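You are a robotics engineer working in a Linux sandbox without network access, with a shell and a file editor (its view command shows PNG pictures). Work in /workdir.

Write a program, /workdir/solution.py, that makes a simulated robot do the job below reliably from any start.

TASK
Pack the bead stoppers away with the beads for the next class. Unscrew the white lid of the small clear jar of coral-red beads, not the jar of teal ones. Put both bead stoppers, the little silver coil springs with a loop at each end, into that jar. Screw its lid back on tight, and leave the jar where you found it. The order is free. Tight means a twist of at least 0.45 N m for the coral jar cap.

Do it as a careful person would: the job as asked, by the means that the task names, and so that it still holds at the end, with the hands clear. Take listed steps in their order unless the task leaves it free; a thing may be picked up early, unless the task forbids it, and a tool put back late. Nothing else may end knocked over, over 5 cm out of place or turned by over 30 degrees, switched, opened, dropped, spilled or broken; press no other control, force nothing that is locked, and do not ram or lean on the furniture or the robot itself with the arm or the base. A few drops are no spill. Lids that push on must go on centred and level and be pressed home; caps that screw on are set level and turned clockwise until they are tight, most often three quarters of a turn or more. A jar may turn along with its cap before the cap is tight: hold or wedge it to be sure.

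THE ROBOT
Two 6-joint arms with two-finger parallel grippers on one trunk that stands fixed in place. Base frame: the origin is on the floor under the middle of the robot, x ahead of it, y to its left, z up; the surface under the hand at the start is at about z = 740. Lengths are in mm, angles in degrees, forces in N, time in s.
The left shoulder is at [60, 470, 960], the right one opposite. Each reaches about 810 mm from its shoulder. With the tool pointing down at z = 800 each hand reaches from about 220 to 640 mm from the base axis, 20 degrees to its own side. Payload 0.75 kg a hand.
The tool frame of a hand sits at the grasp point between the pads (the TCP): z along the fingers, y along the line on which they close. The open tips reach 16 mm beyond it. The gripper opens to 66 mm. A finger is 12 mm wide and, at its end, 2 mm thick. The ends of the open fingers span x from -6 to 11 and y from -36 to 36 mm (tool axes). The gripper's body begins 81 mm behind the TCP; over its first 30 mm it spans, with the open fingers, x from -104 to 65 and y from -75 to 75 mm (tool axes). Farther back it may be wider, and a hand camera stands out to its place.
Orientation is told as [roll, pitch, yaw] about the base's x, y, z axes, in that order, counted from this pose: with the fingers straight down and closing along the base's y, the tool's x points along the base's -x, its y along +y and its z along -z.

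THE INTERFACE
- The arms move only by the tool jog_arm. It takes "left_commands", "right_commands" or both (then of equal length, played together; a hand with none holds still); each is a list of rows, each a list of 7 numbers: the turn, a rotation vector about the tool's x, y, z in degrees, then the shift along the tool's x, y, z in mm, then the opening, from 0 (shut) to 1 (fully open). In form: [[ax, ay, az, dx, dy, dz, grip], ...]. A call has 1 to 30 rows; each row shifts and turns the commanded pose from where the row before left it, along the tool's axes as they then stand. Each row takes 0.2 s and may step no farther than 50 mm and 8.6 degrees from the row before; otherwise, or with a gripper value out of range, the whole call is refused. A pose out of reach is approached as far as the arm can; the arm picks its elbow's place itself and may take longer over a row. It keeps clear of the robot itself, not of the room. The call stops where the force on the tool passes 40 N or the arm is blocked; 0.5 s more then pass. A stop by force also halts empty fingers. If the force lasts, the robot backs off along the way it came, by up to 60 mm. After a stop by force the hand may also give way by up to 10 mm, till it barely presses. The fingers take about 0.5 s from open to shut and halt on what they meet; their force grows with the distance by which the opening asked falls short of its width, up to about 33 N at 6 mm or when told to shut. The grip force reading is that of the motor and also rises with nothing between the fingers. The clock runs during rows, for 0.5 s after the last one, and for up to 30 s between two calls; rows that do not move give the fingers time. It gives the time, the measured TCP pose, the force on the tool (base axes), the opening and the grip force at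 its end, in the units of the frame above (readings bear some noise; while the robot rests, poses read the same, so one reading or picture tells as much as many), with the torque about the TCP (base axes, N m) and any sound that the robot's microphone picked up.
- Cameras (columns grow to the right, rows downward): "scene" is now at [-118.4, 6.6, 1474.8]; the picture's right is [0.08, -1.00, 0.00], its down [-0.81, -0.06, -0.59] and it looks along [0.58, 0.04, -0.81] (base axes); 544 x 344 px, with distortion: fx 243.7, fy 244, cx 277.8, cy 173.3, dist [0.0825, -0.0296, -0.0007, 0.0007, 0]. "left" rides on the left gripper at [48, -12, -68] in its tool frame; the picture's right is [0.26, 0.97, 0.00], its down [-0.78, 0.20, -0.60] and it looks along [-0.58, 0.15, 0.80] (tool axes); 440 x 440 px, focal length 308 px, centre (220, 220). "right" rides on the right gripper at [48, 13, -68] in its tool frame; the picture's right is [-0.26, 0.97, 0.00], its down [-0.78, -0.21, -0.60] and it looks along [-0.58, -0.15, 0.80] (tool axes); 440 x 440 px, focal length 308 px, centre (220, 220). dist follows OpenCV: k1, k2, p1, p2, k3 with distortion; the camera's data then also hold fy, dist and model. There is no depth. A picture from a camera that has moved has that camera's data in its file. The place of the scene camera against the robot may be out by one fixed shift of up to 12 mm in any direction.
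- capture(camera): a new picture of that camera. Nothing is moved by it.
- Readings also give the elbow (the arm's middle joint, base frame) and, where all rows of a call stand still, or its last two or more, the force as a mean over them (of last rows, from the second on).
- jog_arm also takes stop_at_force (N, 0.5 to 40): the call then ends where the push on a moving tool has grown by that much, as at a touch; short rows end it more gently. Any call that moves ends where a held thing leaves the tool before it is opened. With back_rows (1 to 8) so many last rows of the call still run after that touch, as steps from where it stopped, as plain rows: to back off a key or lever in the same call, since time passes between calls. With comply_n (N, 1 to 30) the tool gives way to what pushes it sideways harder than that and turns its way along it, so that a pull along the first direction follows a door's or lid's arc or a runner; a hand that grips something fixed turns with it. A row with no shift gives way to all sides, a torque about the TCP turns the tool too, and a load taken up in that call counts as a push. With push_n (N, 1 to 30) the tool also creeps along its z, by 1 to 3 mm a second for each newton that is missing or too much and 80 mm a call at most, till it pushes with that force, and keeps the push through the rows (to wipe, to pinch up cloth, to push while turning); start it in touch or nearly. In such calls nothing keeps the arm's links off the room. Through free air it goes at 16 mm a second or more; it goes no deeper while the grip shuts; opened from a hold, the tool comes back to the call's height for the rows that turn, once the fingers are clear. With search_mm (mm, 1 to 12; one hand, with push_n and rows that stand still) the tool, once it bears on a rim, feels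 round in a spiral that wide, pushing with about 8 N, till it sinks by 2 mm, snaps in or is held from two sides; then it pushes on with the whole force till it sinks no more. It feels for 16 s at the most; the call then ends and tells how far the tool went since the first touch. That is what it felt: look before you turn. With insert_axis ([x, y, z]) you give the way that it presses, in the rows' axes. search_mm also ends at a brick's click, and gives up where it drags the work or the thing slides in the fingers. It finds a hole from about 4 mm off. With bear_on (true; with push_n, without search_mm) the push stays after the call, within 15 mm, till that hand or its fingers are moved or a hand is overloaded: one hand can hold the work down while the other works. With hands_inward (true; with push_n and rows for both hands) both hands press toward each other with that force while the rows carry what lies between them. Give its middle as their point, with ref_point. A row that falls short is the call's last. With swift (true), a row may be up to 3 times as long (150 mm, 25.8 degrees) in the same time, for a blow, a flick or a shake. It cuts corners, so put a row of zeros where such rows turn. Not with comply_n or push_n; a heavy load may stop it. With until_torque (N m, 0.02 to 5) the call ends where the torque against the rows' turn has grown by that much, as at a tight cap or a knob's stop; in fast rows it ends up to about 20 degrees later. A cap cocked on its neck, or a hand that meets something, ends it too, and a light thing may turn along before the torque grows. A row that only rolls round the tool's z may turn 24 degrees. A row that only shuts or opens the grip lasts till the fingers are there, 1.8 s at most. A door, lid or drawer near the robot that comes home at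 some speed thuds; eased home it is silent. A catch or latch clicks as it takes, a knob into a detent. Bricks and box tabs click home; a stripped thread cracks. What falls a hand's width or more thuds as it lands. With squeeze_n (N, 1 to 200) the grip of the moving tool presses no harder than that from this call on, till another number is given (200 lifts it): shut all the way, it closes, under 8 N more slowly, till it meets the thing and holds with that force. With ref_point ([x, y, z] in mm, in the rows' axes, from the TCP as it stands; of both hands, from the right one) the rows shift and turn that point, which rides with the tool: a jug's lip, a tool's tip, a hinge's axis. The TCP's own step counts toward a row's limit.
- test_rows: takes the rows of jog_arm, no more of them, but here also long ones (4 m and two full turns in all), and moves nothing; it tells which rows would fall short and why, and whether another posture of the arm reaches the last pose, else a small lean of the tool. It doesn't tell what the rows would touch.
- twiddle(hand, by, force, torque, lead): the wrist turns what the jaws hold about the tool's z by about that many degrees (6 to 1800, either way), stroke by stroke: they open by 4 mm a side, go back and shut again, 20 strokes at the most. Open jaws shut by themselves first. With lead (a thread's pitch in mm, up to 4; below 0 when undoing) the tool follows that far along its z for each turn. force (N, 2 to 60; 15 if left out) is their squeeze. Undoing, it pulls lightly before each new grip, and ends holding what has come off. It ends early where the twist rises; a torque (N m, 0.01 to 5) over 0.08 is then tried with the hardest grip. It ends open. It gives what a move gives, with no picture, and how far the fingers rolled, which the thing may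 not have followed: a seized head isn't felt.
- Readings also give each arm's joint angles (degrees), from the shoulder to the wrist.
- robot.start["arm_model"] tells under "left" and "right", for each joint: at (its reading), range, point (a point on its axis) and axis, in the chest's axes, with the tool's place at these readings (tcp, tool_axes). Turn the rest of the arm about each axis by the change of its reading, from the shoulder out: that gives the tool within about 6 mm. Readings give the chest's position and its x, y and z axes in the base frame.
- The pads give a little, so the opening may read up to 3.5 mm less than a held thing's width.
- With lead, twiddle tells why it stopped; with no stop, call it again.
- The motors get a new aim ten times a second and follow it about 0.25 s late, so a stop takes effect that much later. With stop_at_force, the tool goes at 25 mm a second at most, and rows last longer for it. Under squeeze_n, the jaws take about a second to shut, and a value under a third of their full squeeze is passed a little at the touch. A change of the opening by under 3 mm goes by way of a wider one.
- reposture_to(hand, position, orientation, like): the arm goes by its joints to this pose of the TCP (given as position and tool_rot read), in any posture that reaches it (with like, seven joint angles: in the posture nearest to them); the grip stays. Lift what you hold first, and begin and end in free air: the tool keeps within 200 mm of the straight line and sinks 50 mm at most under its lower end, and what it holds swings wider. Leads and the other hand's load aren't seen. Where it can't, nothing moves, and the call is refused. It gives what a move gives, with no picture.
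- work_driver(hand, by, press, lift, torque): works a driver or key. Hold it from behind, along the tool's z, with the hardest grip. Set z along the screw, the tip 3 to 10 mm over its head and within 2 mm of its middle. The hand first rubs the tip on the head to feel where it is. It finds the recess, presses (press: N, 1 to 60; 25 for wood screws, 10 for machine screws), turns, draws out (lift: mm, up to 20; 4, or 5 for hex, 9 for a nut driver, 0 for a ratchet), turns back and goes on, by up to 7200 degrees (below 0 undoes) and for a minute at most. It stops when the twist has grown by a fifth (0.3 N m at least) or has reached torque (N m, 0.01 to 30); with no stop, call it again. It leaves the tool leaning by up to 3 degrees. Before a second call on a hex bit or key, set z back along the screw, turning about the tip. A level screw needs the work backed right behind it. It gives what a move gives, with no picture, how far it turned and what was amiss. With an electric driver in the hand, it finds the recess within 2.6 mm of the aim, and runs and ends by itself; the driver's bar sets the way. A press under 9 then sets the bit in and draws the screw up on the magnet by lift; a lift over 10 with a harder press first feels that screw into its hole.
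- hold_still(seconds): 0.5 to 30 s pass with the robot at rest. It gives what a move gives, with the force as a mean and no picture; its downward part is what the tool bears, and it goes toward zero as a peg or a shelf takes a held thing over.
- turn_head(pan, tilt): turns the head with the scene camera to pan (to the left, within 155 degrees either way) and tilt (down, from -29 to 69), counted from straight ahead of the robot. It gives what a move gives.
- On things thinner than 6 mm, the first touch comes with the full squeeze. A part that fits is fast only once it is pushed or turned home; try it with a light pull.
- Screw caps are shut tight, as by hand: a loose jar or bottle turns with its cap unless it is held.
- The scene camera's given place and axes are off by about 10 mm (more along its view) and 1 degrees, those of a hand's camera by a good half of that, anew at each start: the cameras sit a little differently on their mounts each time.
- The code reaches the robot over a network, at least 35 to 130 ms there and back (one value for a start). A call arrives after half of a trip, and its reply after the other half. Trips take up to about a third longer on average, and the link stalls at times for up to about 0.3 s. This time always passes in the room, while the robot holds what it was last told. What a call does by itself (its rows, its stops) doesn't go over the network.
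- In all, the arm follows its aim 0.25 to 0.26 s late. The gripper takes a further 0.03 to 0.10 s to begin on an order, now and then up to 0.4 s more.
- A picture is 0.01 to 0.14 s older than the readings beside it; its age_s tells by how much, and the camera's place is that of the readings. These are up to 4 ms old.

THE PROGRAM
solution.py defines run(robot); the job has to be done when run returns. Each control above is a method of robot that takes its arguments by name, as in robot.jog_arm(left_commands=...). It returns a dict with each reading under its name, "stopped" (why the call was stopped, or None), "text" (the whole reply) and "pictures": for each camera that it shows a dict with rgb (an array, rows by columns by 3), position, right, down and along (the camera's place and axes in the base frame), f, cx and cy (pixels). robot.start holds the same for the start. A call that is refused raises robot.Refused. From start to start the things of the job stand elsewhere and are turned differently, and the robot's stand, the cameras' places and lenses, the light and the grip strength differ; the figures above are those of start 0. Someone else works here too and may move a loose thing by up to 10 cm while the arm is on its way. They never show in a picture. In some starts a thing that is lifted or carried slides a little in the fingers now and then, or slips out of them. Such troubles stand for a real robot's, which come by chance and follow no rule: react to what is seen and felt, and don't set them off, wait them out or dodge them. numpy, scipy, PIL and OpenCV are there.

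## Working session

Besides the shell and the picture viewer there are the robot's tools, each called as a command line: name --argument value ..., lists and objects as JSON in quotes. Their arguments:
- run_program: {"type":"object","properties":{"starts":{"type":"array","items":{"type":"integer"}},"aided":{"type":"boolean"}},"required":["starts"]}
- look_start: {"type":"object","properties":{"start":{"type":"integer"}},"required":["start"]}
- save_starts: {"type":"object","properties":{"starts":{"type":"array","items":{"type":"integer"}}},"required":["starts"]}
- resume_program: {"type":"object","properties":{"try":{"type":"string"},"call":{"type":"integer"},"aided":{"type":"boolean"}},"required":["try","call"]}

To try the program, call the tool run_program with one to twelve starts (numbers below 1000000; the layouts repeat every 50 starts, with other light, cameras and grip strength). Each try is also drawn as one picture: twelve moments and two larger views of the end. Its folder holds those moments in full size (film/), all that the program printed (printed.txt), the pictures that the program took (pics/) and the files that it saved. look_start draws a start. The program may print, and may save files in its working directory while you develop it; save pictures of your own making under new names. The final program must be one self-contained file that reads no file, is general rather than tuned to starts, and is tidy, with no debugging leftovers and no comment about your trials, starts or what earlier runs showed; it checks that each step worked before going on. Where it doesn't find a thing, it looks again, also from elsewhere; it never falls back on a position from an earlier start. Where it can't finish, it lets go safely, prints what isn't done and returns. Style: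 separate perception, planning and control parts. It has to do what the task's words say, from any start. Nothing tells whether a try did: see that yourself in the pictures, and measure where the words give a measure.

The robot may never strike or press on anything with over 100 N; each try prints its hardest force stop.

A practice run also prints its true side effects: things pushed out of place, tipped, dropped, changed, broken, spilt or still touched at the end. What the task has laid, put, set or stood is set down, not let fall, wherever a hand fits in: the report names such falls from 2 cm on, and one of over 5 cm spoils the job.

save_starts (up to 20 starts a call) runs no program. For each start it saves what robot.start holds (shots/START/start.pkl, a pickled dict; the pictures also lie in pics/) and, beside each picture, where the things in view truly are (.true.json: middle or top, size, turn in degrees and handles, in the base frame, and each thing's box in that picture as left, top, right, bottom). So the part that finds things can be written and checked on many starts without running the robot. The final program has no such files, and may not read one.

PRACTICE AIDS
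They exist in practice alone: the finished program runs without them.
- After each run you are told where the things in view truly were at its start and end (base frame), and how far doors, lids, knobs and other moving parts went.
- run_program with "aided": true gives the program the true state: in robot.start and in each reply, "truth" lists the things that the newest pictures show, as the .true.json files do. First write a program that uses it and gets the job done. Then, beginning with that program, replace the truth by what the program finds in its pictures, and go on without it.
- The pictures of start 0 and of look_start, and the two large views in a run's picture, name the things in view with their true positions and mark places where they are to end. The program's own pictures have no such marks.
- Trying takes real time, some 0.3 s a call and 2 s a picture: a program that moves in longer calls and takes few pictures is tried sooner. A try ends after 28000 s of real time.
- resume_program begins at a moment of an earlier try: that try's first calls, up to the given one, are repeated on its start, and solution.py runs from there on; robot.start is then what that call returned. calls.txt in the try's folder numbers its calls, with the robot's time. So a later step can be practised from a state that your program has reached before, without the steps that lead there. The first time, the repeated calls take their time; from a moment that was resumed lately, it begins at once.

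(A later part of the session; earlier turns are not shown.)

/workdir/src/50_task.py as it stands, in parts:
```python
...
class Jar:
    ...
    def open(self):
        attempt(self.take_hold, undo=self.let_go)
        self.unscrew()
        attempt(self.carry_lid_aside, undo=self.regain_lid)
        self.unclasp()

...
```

run_program --starts '[4,9,15,22,31,37,43,48]' --aided true

```text
start 4: the program ran to its end; ended at 592 s after 317 calls; force stops 0; side effects: none; picture: runs/068_start4/film.png
truly, at the start (base frame, mm): coral bead jar middle [450.0, -150.0, 836.0], turned -90.0 degrees; spring bead stopper middle [474.0, 100.0, 745.0], turned -90.0 degrees; spring bead stopper middle [527.0, 52.0, 745.0], turned -24.0 degrees; coral jar cap middle [450.0, -150.0, 869.0], turned -90.0 degrees; acrylic block middle [450.0, -150.0, 770.0], turned -90.0 degrees; oval resin pendant middle [630.0, -170.0, 742.0], turned -90.0 degrees; round resin pendant middle [630.0, -110.0, 742.0], turned -90.0 degrees; silver band ring middle [600.0, 50.0, 742.0], turned -90.0 degrees
truly, at the end (base frame, mm): coral bead jar middle [451.0, -151.0, 836.0], turned -90.0 degrees; spring bead stopper middle [339.0, 29.0, 744.0], turned -57.0 degrees; coral jar cap middle [451.0, -151.0, 869.0], turned -90.0 degrees; acrylic block middle [450.0, -150.0, 770.0], turned -90.0 degrees; oval resin pendant middle [630.0, -170.0, 742.0], turned -90.0 degrees; round resin pendant middle [630.0, -110.0, 742.0], turned -90.0 degrees; hand mirror middle [685.0, -315.0, 746.0], turned 0.0 degrees; tool drawer middle [504.0, 92.0, 637.0], slid to 0.0 (shut 0.0, open 340.0); packing drawer middle [504.0, -437.0, 637.0], slid to 0.0 (shut 0.0, open 340.0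); repair dish middle [640.0, 160.0, 752.0], turned -90.0 degrees; bead scale middle [685.0, -510.0, 749.0], turned -90.0 degrees; lamp tray middle [865.0, -160.0, 759.0], slid to 0.0 (shut 0.0, open 100.0); bead dish middle [615.0, 310.0, 757.0], turned -90.0 degrees; resin curing lamp middle [900.0, -160.0, 782.0], turned -90.0 degrees
truly, parts that move: packing drawer slides from 0 (shut) to 340 (open) mm: 0 at the start, 0 to 0 on the way, 0 at the end; tool drawer slides from 0 (shut) to 340 (open) mm: 0 at the start, 0 to 0 on the way, 0 at the end; bead scale tare button slides from 0 (shut) to 2 (open) mm: -0 at the start, -0 to -0 on the way, -0 at the end; lamp timer key slides from 0 (shut) to 2 (open) mm: -0 at the start, -0 to -0 on the way, -0 at the end; 10 dollar key slides from 0 (shut) to 2 (open) mm: -0 at the start, -0 to -0 on the way, -0 at the end; lamp tray slides from 0 (shut) to 100 (open) mm: 0 at the start, 0 to 0 on the way, 0 at the end; cleaner start key slides from 0 (shut) to 2 (open) mm: -0 at the start, -0 to -0 on the way, -0 at the end; turntable key slides from 0 (shut) to 2 (open) mm: -0 at the start, -0 to -0 on the way, -0 at the end
drop 0 ([1, 180, -91], -133, 0) left views 19+4 jar moved 0
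drop 1 ([1, 111, -91], -76, 0) left views 23+4 jar moved 0
drop 2 ([-21, 94, -91], -70, 0) left views 27+4 jar moved 0
drop 3 ([-49, 79, -91], -64, 0) left views 31+4 jar moved 0
drop 4 ([-43, 74, -91], 140, 0) left views 35+4 jar moved 0
drop 5 ([-82, -27, -92], -118, 133) right views 39+23 jar moved 0
Not done: the lid is untouched; 2 of 2 stoppers were not seen to go into the jar.

start 9: the program ran to its end; ended at 542 s after 281 calls; force stops 0; side effects: none; picture: runs/068_start9/film.png
truly, at the start (base frame, mm): coral bead jar middle [400.0, -150.0, 836.0], turned -90.0 degrees; spring bead stopper middle [373.0, 159.0, 745.0], turned -7.0 degrees; spring bead stopper middle [455.0, 160.0, 745.0], turned -15.0 degrees; coral jar cap middle [400.0, -150.0, 869.0], turned -90.0 degrees; acrylic block middle [400.0, -150.0, 770.0], turned -90.0 degrees; silver band ring middle [550.0, 50.0, 742.0], turned -90.0 degrees; silver signet ring middle [550.0, 10.0, 744.0], turned -90.0 degrees; repair dish middle [590.0, 160.0, 752.0], turned -90.0 degrees
truly, at the end (base frame, mm): coral bead jar middle [401.0, -149.0, 836.0], turned -89.0 degrees; spring bead stopper middle [368.0, -107.0, 745.0], turned -151.0 degrees; spring bead stopper middle [323.0, 34.0, 745.0], turned 116.0 degrees; coral jar cap middle [401.0, -149.0, 869.0], turned -89.0 degrees; acrylic block middle [400.0, -150.0, 770.0], turned -90.0 degrees; hand mirror middle [635.0, -315.0, 746.0], turned 0.0 degrees; bead scale middle [635.0, -510.0, 749.0], turned -90.0 degrees; silver band ring middle [550.0, 50.0, 742.0], turned -90.0 degrees; silver signet ring middle [550.0, 10.0, 744.0], turned -90.0 degrees; oval resin pendant middle [580.0, -170.0, 742.0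], turned -90.0 degrees; tool drawer middle [454.0, 92.0, 637.0], slid to 0.0 (shut 0.0, open 340.0); packing drawer middle [454.0, -437.0, 637.0], slid to 0.0 (shut 0.0, open 340.0); round resin pendant middle [580.0, -110.0, 742.0], turned -90.0 degrees; repair dish middle [590.0, 160.0, 752.0], turned -90.0 degrees; silver bangle middle [620.0, 30.0, 743.0], turned -90.0 degrees; coin middle [525.0, -655.0, 741.0], turned -90.0 degrees
truly, parts that move: packing drawer slides from 0 (shut) to 340 (open) mm: 0 at the start, 0 to 0 on the way, 0 at the end; tool drawer slides from 0 (shut) to 340 (open) mm: 0 at the start, 0 to 0 on the way, 0 at the end; bead scale tare button slides from 0 (shut) to 2 (open) mm: -0 at the start, -0 to -0 on the way, -0 at the end; cleaner start key slides from 0 (shut) to 2 (open) mm: -0 at the start, -0 to -0 on the way, -0 at the end; lamp timer key slides from 0 (shut) to 2 (open) mm: -0 at the start, -0 to -0 on the way, -0 at the end; lamp tray slides from 0 (shut) to 100 (open) mm: 0 at the start, 0 to 0 on the way, 0 at the end; reader OK key slides from 0 (shut) to 2 (open) mm: -0 at the start, -0 to -0 on the way, -0 at the end; turntable key slides from 0 (shut) to 2 (open) mm: -0 at the start, -0 to -0 on the way, -0 at the end
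drop 0 ([-33, 226, -91], -61, 0) left views 23+6 jar moved 0
drop 1 ([-41, 111, -91], -64, 0) left views 29+4 jar moved 0
drop 2 ([-44, 72, -91], -70, 0) left views 33+4 jar moved 0
drop 3 ([-33, 42, -91], -151, 180) left views 37+10 jar moved 0
drop 4 ([-33, 42, -91], -151, 180) left views 47+8 jar moved 0
drop 5 ([-33, 42, -91], -151, 180) left views 55+5 jar moved 0
Not done: the lid is untouched; 2 of 2 stoppers were not seen to go into the jar.

start 15: the program ran to its end; ended at 461 s after 246 calls; force stops 0; side effects: none; picture: runs/068_start15/film.png
truly, at the start (base frame, mm): coral bead jar middle [400.0, -100.0, 836.0], turned -90.0 degrees; spring bead stopper middle [351.0, 234.0, 745.0], turned -6.0 degrees; spring bead stopper middle [421.0, 141.0, 745.0], turned 39.0 degrees; coral jar cap middle [400.0, -100.0, 869.0], turned -90.0 degrees; acrylic block middle [400.0, -100.0, 770.0], turned -90.0 degrees
truly, at the end (base frame, mm): coral bead jar middle [399.0, -101.0, 836.0], turned -90.0 degrees; spring bead stopper middle [351.0, 234.0, 745.0], turned -6.0 degrees; spring bead stopper middle [301.0, 101.0, 745.0], turned -58.0 degrees; coral jar cap middle [399.0, -101.0, 869.0], turned -90.0 degrees; hand mirror middle [635.0, -265.0, 746.0], turned 0.0 degrees; bead scale middle [635.0, -460.0, 749.0], turned -90.0 degrees; acrylic block middle [400.0, -100.0, 770.0], turned -90.0 degrees; bead scale tare button middle [549.0, -515.0, 759.0], slid to -0.0 (shut 0.0, open 2.0); oval resin pendant middle [580.0, -120.0, 742.0], turned -90.0 degrees; round resin pendant middle [580.0, -60.0, 742.0], turned -90.0 degrees; packing drawer middle [454.0, -387.0, 637.0], slid to 0.0 (shut 0.0, open 340.0); tool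 drawer middle [454.0, 142.0, 637.0], slid to 0.0 (shut 0.0, open 340.0); 10 dollar key middle [568.0, -604.0, 761.0], slid to -0.0 (shut 0.0, open 2.0); repair dish middle [590.0, 210.0, 752.0], turned -90.0 degrees; coin middle [525.0, -605.0, 741.0], turned -90.0 degrees; 25 dollar key middle [568.0, -626.0, 761.0], slid to -0.0 (shut 0.0, open 2.0)
truly, parts that move: bead scale tare button slides from 0 (shut) to 2 (open) mm: -0 at the start, -0 to -0 on the way, -0 at the end; tool drawer slides from 0 (shut) to 340 (open) mm: 0 at the start, 0 to 0 on the way, 0 at the end; packing drawer slides from 0 (shut) to 340 (open) mm: 0 at the start, 0 to 0 on the way, 0 at the end; lamp timer key slides from 0 (shut) to 2 (open) mm: -0 at the start, -0 to -0 on the way, -0 at the end; lamp tray slides from 0 (shut) to 100 (open) mm: 0 at the start, 0 to 0 on the way, 0 at the end; cleaner start key slides from 0 (shut) to 2 (open) mm: -0 at the start, -0 to -0 on the way, -0 at the end; 10 dollar key slides from 0 (shut) to 2 (open) mm: -0 at the start, -0 to -0 on the way, -0 at the end; 25 dollar key slides from 0 (shut) to 2 (open) mm: -0 at the start, -0 to -0 on the way, -0 at the end
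drop 0 ([8, 159, -91], 26, 0) left views 20+4 jar moved 0
drop 1 ([-15, 91, -91], -6, 0) left views 24+4 jar moved 0
drop 2 ([-67, 57, -91], -178, 0) left views 28+4 jar moved 0
drop 3 ([-50, 58, -91], 77, 180) left views 32+4 jar moved 0
drop 4 ([72, 99, -92], -138, 133) left views 36+8 jar moved 0
drop 5 ([1, 95, -92], -25, 133) left views 44+4 jar moved 0
Not done: the lid is untouched; 2 of 2 stoppers were not seen to go into the jar.

start 22: the program ran to its end; ended at 471 s after 257 calls; force stops 0; side effects: none; picture: runs/068_start22/film.png
truly, at the start (base frame, mm): coral bead jar middle [400.0, -150.0, 836.0], turned -90.0 degrees; spring bead stopper middle [307.0, 143.0, 745.0], turned -41.0 degrees; spring bead stopper middle [426.0, 81.0, 745.0], turned 135.0 degrees; coral jar cap middle [400.0, -150.0, 869.0], turned -90.0 degrees; acrylic block middle [400.0, -150.0, 770.0], turned -90.0 degrees; silver band ring middle [550.0, 50.0, 742.0], turned -90.0 degrees; silver signet ring middle [550.0, 10.0, 744.0], turned -90.0 degrees; repair dish middle [590.0, 160.0, 752.0], turned -90.0 degrees
truly, at the end (base frame, mm): coral bead jar middle [401.0, -150.0, 836.0], turned -90.0 degrees; spring bead stopper middle [301.0, 38.0, 745.0], turned -68.0 degrees; spring bead stopper middle [426.0, 81.0, 745.0], turned 135.0 degrees; coral jar cap middle [401.0, -150.0, 869.0], turned -90.0 degrees; acrylic block middle [400.0, -150.0, 770.0], turned -90.0 degrees; hand mirror middle [635.0, -315.0, 746.0], turned 0.0 degrees; bead scale middle [635.0, -510.0, 749.0], turned -90.0 degrees; oval resin pendant middle [580.0, -170.0, 742.0], turned -90.0 degrees; silver band ring middle [550.0, 50.0, 742.0], turned -90.0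 degrees; silver signet ring middle [550.0, 10.0, 744.0], turned -90.0 degrees; packing drawer middle [454.0, -437.0, 637.0], slid to 0.0 (shut 0.0, open 340.0); tool drawer middle [454.0, 92.0, 637.0], slid to 0.0 (shut 0.0, open 340.0); round resin pendant middle [580.0, -110.0, 742.0], turned -90.0 degrees; 10 dollar key middle [568.0, -654.0, 761.0], slid to -0.0 (shut 0.0, open 2.0); coin middle [525.0, -655.0, 741.0], turned -90.0 degrees; repair dish middle [590.0, 160.0, 752.0], turned -90.0 degrees
truly, parts that move: tool drawer slides from 0 (shut) to 340 (open) mm: 0 at the start, 0 to 0 on the way, 0 at the end; cleaner start key slides from 0 (shut) to 2 (open) mm: -0 at the start, -0 to -0 on the way, -0 at the end; packing drawer slides from 0 (shut) to 340 (open) mm: 0 at the start, 0 to 0 on the way, 0 at the end; bead scale tare button slides from 0 (shut) to 2 (open) mm: -0 at the start, -0 to -0 on the way, -0 at the end; lamp timer key slides from 0 (shut) to 2 (open) mm: -0 at the start, -0 to -0 on the way, -0 at the end; lamp tray slides from 0 (shut) to 100 (open) mm: 0 at the start, 0 to 0 on the way, 0 at the end; 10 dollar key slides from 0 (shut) to 2 (open) mm: -0 at the start, -0 to -0 on the way, -0 at the end; 25 dollar key slides from 0 (shut) to 2 (open) mm: -0 at the start, -0 to -0 on the way, -0 at the end
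drop 0 ([-47, 147, -91], -61, 0) left views 19+4 jar moved 0
drop 1 ([-45, 103, -91], -62, 0) left views 23+4 jar moved 0
drop 2 ([-111, 14, -92], -8, 133) left views 27+4 jar moved 0
drop 3 ([-52, 122, -91], 4, 0) left views 31+4 jar moved 0
drop 4 ([-57, 63, -91], 44, 0) left views 35+6 jar moved 0
drop 5 ([-65, 89, -91], 44, 0) left views 41+4 jar moved 0
Not done: the lid is untouched; 2 of 2 stoppers were not seen to go into the jar.

start 31: the program ran to its end; ended at 625 s after 312 calls; force stops 0; side effects: none; picture: runs/068_start31/film.png
truly, at the start (base frame, mm): coral bead jar middle [450.0, -150.0, 836.0], turned -90.0 degrees; spring bead stopper middle [454.0, 67.0, 745.0], turned -89.0 degrees; spring bead stopper middle [481.0, 126.0, 745.0], turned 91.0 degrees; coral jar cap middle [450.0, -150.0, 869.0], turned -90.0 degrees; acrylic block middle [450.0, -150.0, 770.0], turned -90.0 degrees
truly, at the end (base frame, mm): coral bead jar middle [451.0, -150.0, 836.0], turned -90.0 degrees; spring bead stopper middle [410.0, -134.0, 748.0], turned 94.0 degrees; spring bead stopper middle [493.0, -102.0, 745.0], turned 121.0 degrees; coral jar cap middle [451.0, -150.0, 869.0], turned -90.0 degrees; acrylic block middle [450.0, -150.0, 770.0], turned -90.0 degrees; bead scale tare button middle [599.0, -565.0, 759.0], slid to -0.0 (shut 0.0, open 2.0); hand mirror middle [685.0, -315.0, 746.0], turned 0.0 degrees; bead scale middle [685.0, -510.0, 749.0], turned -90.0 degrees; oval resin pendant middle [630.0, -170.0, 742.0], turned -90.0 degrees; packing drawer middle [504.0, -437.0, 637.0], slid to 0.0 (shut 0.0, open 340.0); round resin pendant middle [630.0, -110.0, 742.0], turned -90.0 degrees; coin middle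 [575.0, -655.0, 741.0], turned -90.0 degrees; turntable key middle [836.0, -390.0, 763.0], slid to -0.0 (shut 0.0, open 2.0); coin middle [575.0, -690.0, 741.0], turned -90.0 degrees; bead dish middle [615.0, 310.0, 757.0], turned -90.0 degrees; teal jar cap middle [700.0, 350.0, 809.0], turned -90.0 degrees
truly, parts that move: tool drawer slides from 0 (shut) to 340 (open) mm: 0 at the start, 0 to 0 on the way, 0 at the end; cleaner start key slides from 0 (shut) to 2 (open) mm: -0 at the start, -0 to -0 on the way, -0 at the end; packing drawer slides from 0 (shut) to 340 (open) mm: 0 at the start, 0 to 0 on the way, 0 at the end; bead scale tare button slides from 0 (shut) to 2 (open) mm: -0 at the start, -0 to -0 on the way, -0 at the end; lamp timer key slides from 0 (shut) to 2 (open) mm: -0 at the start, -0 to -0 on the way, -0 at the end; lamp tray slides from 0 (shut) to 100 (open) mm: 0 at the start, 0 to 0 on the way, 0 at the end; turntable key slides from 0 (shut) to 2 (open) mm: -0 at the start, -0 to -0 on the way, -0 at the end; 10 dollar key slides from 0 (shut) to 2 (open) mm: -0 at the start, -0 to -0 on the way, -0 at the end
drop 0 ([31, 156, -88], 64, 90) left views 22+4 jar moved 0
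drop 1 ([42, 48, -91], 121, 0) LOST views 26+22 jar moved 0
drop 2 ([-27, 99, -91], -74, 0) left views 52+4 jar moved 0
drop 3 ([-47, 79, -91], 12, 180) left views 56+6 jar moved 0
drop 4 ([-61, 114, -88], 90, 90) left views 62+4 jar moved 0
drop 5 ([-41, 16, -88], 94, 90) LOST views 66+22 jar moved 0
Not done: the lid is untouched; 2 of 2 stoppers were not seen to go into the jar.

start 37: the program ran to its end; ended at 582 s after 304 calls; force stops 1, the hardest at 40 N; side effects: bead stopper on the floor; picture: runs/068_start37/film.png
truly, at the start (base frame, mm): coral bead jar middle [450.0, -150.0, 836.0], turned -90.0 degrees; spring bead stopper middle [451.0, 30.0, 745.0], turned -173.0 degrees; spring bead stopper middle [537.0, 106.0, 745.0], turned 83.0 degrees; coral jar cap middle [450.0, -150.0, 869.0], turned -90.0 degrees; acrylic block middle [450.0, -150.0, 770.0], turned -90.0 degrees; oval resin pendant middle [630.0, -170.0, 742.0], turned -90.0 degrees; round resin pendant middle [630.0, -110.0, 742.0], turned -90.0 degrees
truly, at the end (base frame, mm): coral bead jar middle [450.0, -151.0, 836.0], turned -90.0 degrees; spring bead stopper middle [347.0, 32.0, 745.0], turned 121.0 degrees; coral jar cap middle [450.0, -151.0, 869.0], turned -90.0 degrees; acrylic block middle [450.0, -150.0, 770.0], turned -90.0 degrees; silver band ring middle [600.0, 50.0, 742.0], turned -90.0 degrees; tool drawer middle [504.0, 92.0, 637.0], slid to 0.0 (shut 0.0, open 340.0); round resin pendant middle [630.0, -110.0, 742.0], turned -90.0 degrees; repair dish middle [640.0, 160.0, 752.0], turned -90.0 degrees; silver bangle middle [670.0, 30.0, 743.0], turned -90.0 degrees; oval resin pendant middle [630.0, -170.0, 742.0],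 turned -90.0 degrees; bead dish middle [615.0, 310.0, 757.0], turned -90.0 degrees; bead scale tare button middle [599.0, -565.0, 759.0], slid to -0.0 (shut 0.0, open 2.0); hand mirror middle [685.0, -315.0, 746.0], turned 0.0 degrees; packing drawer middle [504.0, -437.0, 637.0], slid to 0.0 (shut 0.0, open 340.0)
truly, parts that move: packing drawer slides from 0 (shut) to 340 (open) mm: 0 at the start, 0 to 0 on the way, 0 at the end; tool drawer slides from 0 (shut) to 340 (open) mm: 0 at the start, 0 to 0 on the way, 0 at the end; bead scale tare button slides from 0 (shut) to 2 (open) mm: -0 at the start, -0 to -0 on the way, -0 at the end; lamp timer key slides from 0 (shut) to 2 (open) mm: -0 at the start, -0 to -0 on the way, -0 at the end; lamp tray slides from 0 (shut) to 100 (open) mm: 0 at the start, 0 to 0 on the way, 0 at the end; cleaner start key slides from 0 (shut) to 2 (open) mm: -0 at the start, -0 to -0 on the way, -0 at the end; turntable plate turns from 0 (shut) to 360 (open) degrees: -0 at the start, -0 to -0 on the way, -0 at the end; turntable key slides from 0 (shut) to 2 (open) mm: -0 at the start, -0 to -0 on the way, -0 at the end
drop 0 ([-39, 85, -91], -122, 0) left views 20+4 jar moved 0
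drop 1 ([-43, 85, -91], -136, 0) left views 24+6 jar moved 0
drop 2 ([-50, 80, -91], 132, 180) left views 30+4 jar moved 0
drop 3 ([-237, -225, -831], 30, 0) LOST views 34+16 jar moved 0
drop 4 ([47, 166, -91], 101, 0) left views 54+4 jar moved 0
drop 5 ([1, 112, -91], 111, 0) left views 58+4 jar moved 0
Not done: the lid is untouched; 2 of 2 stoppers were not seen to go into the jar.

start 43: the program ran to its end; ended at 460 s after 243 calls; force stops 0; side effects: none; picture: runs/068_start43/film.png
truly, at the start (base frame, mm): coral bead jar middle [350.0, -200.0, 836.0], turned -90.0 degrees; spring bead stopper middle [239.0, 15.0, 745.0], turned 23.0 degrees; spring bead stopper middle [396.0, 98.0, 745.0], turned 12.0 degrees; coral jar cap middle [350.0, -200.0, 869.0], turned -90.0 degrees; acrylic block middle [350.0, -200.0, 770.0], turned -90.0 degrees; silver band ring middle [500.0, 0.0, 742.0], turned -90.0 degrees; silver signet ring middle [500.0, -40.0, 744.0], turned -90.0 degrees; repair dish middle [540.0, 110.0, 752.0], turned -90.0 degrees; silver bangle middle [570.0, -20.0, 743.0], turned -90.0 degrees; round resin pendant middle [530.0, -160.0, 742.0], turned -90.0 degrees; bead dish middle [515.0, 260.0, 757.0], turned -90.0 degrees
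truly, at the end (base frame, mm): coral bead jar middle [350.0, -201.0, 836.0], turned -90.0 degrees; spring bead stopper middle [239.0, 15.0, 745.0], turned 23.0 degrees; spring bead stopper middle [293.0, 2.0, 744.0], turned 114.0 degrees; coral jar cap middle [350.0, -201.0, 869.0], turned -90.0 degrees; acrylic block middle [350.0, -200.0, 770.0], turned -90.0 degrees; hand mirror middle [585.0, -365.0, 746.0], turned 0.0 degrees; bead scale middle [585.0, -560.0, 749.0], turned -90.0 degrees; silver band ring middle [500.0, 0.0, 742.0], turned -90.0 degrees; silver signet ring middle [500.0, -40.0, 744.0], turned -90.0 degrees; oval resin pendant middle [530.0, -220.0, 742.0], turned -90.0 degrees; repair dish middle [540.0, 110.0, 752.0], turned -90.0 degrees; silver bangle middle [570.0, -20.0, 743.0], turned -90.0 degrees; round resin pendant middle [530.0, -160.0, 742.0], turned -90.0 degrees; bead dish middle [515.0, 260.0, 757.0], turned -90.0 degrees; card reader middle [578.0, -740.0, 750.0], turned -90.0 degrees; rubber stamp middle [760.0, -610.0, 779.0], turned -90.0 degrees
truly, parts that move: cleaner start key slides from 0 (shut) to 2 (open) mm: -0 at the start, -0 to -0 on the way, -0 at the end; lamp timer key slides from 0 (shut) to 2 (open) mm: -0 at the start, -0 to -0 on the way, -0 at the end; lamp tray slides from 0 (shut) to 100 (open) mm: 0 at the start, 0 to 0 on the way, 0 at the end; turntable plate turns from 0 (shut) to 360 (open) degrees: -0 at the start, -0 to -0 on the way, -0 at the end; cleaner lid turns from 0 (shut) to 100 (open) degrees: -0 at the start, -0 to -0 on the way, -0 at the end; bead scale tare button slides from 0 (shut) to 2 (open) mm: -0 at the start, -0 to -0 on the way, -0 at the end; turntable key slides from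 0 (shut) to 2 (open) mm: -0 at the start, -0 to -0 on the way, -0 at the end; 10 dollar key slides from 0 (shut) to 2 (open) mm: -0 at the start, -0 to -0 on the way, -0 at the end
drop 0 ([21, 184, -91], -21, 0) left views 19+4 jar moved 0
drop 1 ([7, 138, -91], -23, 0) left views 23+4 jar moved 0
drop 2 ([-13, 103, -91], -40, 0) left views 27+4 jar moved 0
drop 3 ([-18, 111, -91], 13, 0) left views 31+4 jar moved 0
drop 4 ([-30, 90, -91], 120, 0) left views 35+4 jar moved 0
drop 5 ([-36, 93, -92], 149, 133) left views 39+4 jar moved 0
Not done: the lid is untouched; 2 of 2 stoppers were not seen to go into the jar.

start 48: the program ran to its end; ended at 584 s after 297 calls; force stops 0; side effects: none; picture: runs/068_start48/film.png
truly, at the start (base frame, mm): coral bead jar middle [400.0, -150.0, 836.0], turned -90.0 degrees; spring bead stopper middle [441.0, 157.0, 745.0], turned -99.0 degrees; spring bead stopper middle [493.0, 127.0, 745.0], turned 20.0 degrees; coral jar cap middle [400.0, -150.0, 869.0], turned -90.0 degrees; acrylic block middle [400.0, -150.0, 770.0], turned -90.0 degrees; silver band ring middle [550.0, 50.0, 742.0], turned -90.0 degrees; silver signet ring middle [550.0, 10.0, 744.0], turned -90.0 degrees; repair dish middle [590.0, 160.0, 752.0], turned -90.0 degrees
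truly, at the end (base frame, mm): coral bead jar middle [401.0, -151.0, 836.0], turned -90.0 degrees; spring bead stopper middle [360.0, -109.0, 744.0], turned -108.0 degrees; spring bead stopper middle [300.0, 37.0, 745.0], turned -60.0 degrees; coral jar cap middle [401.0, -151.0, 869.0], turned -90.0 degrees; acrylic block middle [400.0, -150.0, 770.0], turned -90.0 degrees; silver band ring middle [550.0, 50.0, 742.0], turned -90.0 degrees; tool drawer middle [454.0, 92.0, 637.0], slid to 0.0 (shut 0.0, open 340.0); repair dish middle [590.0, 160.0, 752.0], turned -90.0 degrees; round resin pendant middle [580.0, -110.0, 742.0], turned -90.0 degrees; oval resin pendant middle [580.0, -170.0, 742.0], turned -90.0 degrees; bead dish middle [565.0, 310.0, 757.0], turned -90.0 degrees
truly, parts that move: tool drawer slides from 0 (shut) to 340 (open) mm: 0 at the start, 0 to 0 on the way, 0 at the end; cleaner start key slides from 0 (shut) to 2 (open) mm: -0 at the start, -0 to -0 on the way, -0 at the end; packing drawer slides from 0 (shut) to 340 (open) mm: 0 at the start, 0 to 0 on the way, 0 at the end; bead scale tare button slides from 0 (shut) to 2 (open) mm: -0 at the start, -0 to -0 on the way, -0 at the end; lamp timer key slides from 0 (shut) to 2 (open) mm: -0 at the start, -0 to -0 on the way, -0 at the end; lamp tray slides from 0 (shut) to 100 (open) mm: 0 at the start, 0 to 0 on the way, 0 at the end; turntable key slides from 0 (shut) to 2 (open) mm: -0 at the start, -0 to -0 on the way, -0 at the end; 10 dollar key slides from 0 (shut) to 2 (open) mm: -0 at the start, -0 to -0 on the way, -0 at the end
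drop 0 ([-15, 170, -91], -150, 0) left views 20+4 jar moved 0
drop 1 ([-25, 151, -91], -113, 0) left views 24+4 jar moved 0
drop 2 ([-50, 112, -91], 111, 180) left views 28+4 jar moved 0
drop 3 ([-44, 86, -91], 115, 180) left views 32+4 jar moved 0
drop 4 ([-47, 52, -92], -108, 133) LOST views 36+26 jar moved 0
drop 5 ([32, 146, -91], 35, 0) left views 66+4 jar moved 0
Not done: the lid is untouched; 2 of 2 stoppers were not seen to go into the jar.
```

```bash
cd /workdir; ./build.sh src/50_task.py; cp solution.py final_v15.py; rm -rf src_v15; cp -r src src_v15; md5sum solution.py; grep -c "truth\|pickle\|open(" solution.py; grep -n "open(" solution.py
```

```text
1907 solution.py
53a07e30d8079a1bf0f209515440458f  solution.py
3
1359:    def hold_open(self):
1499:    def open(self):
1822:            self.jar.open()
```

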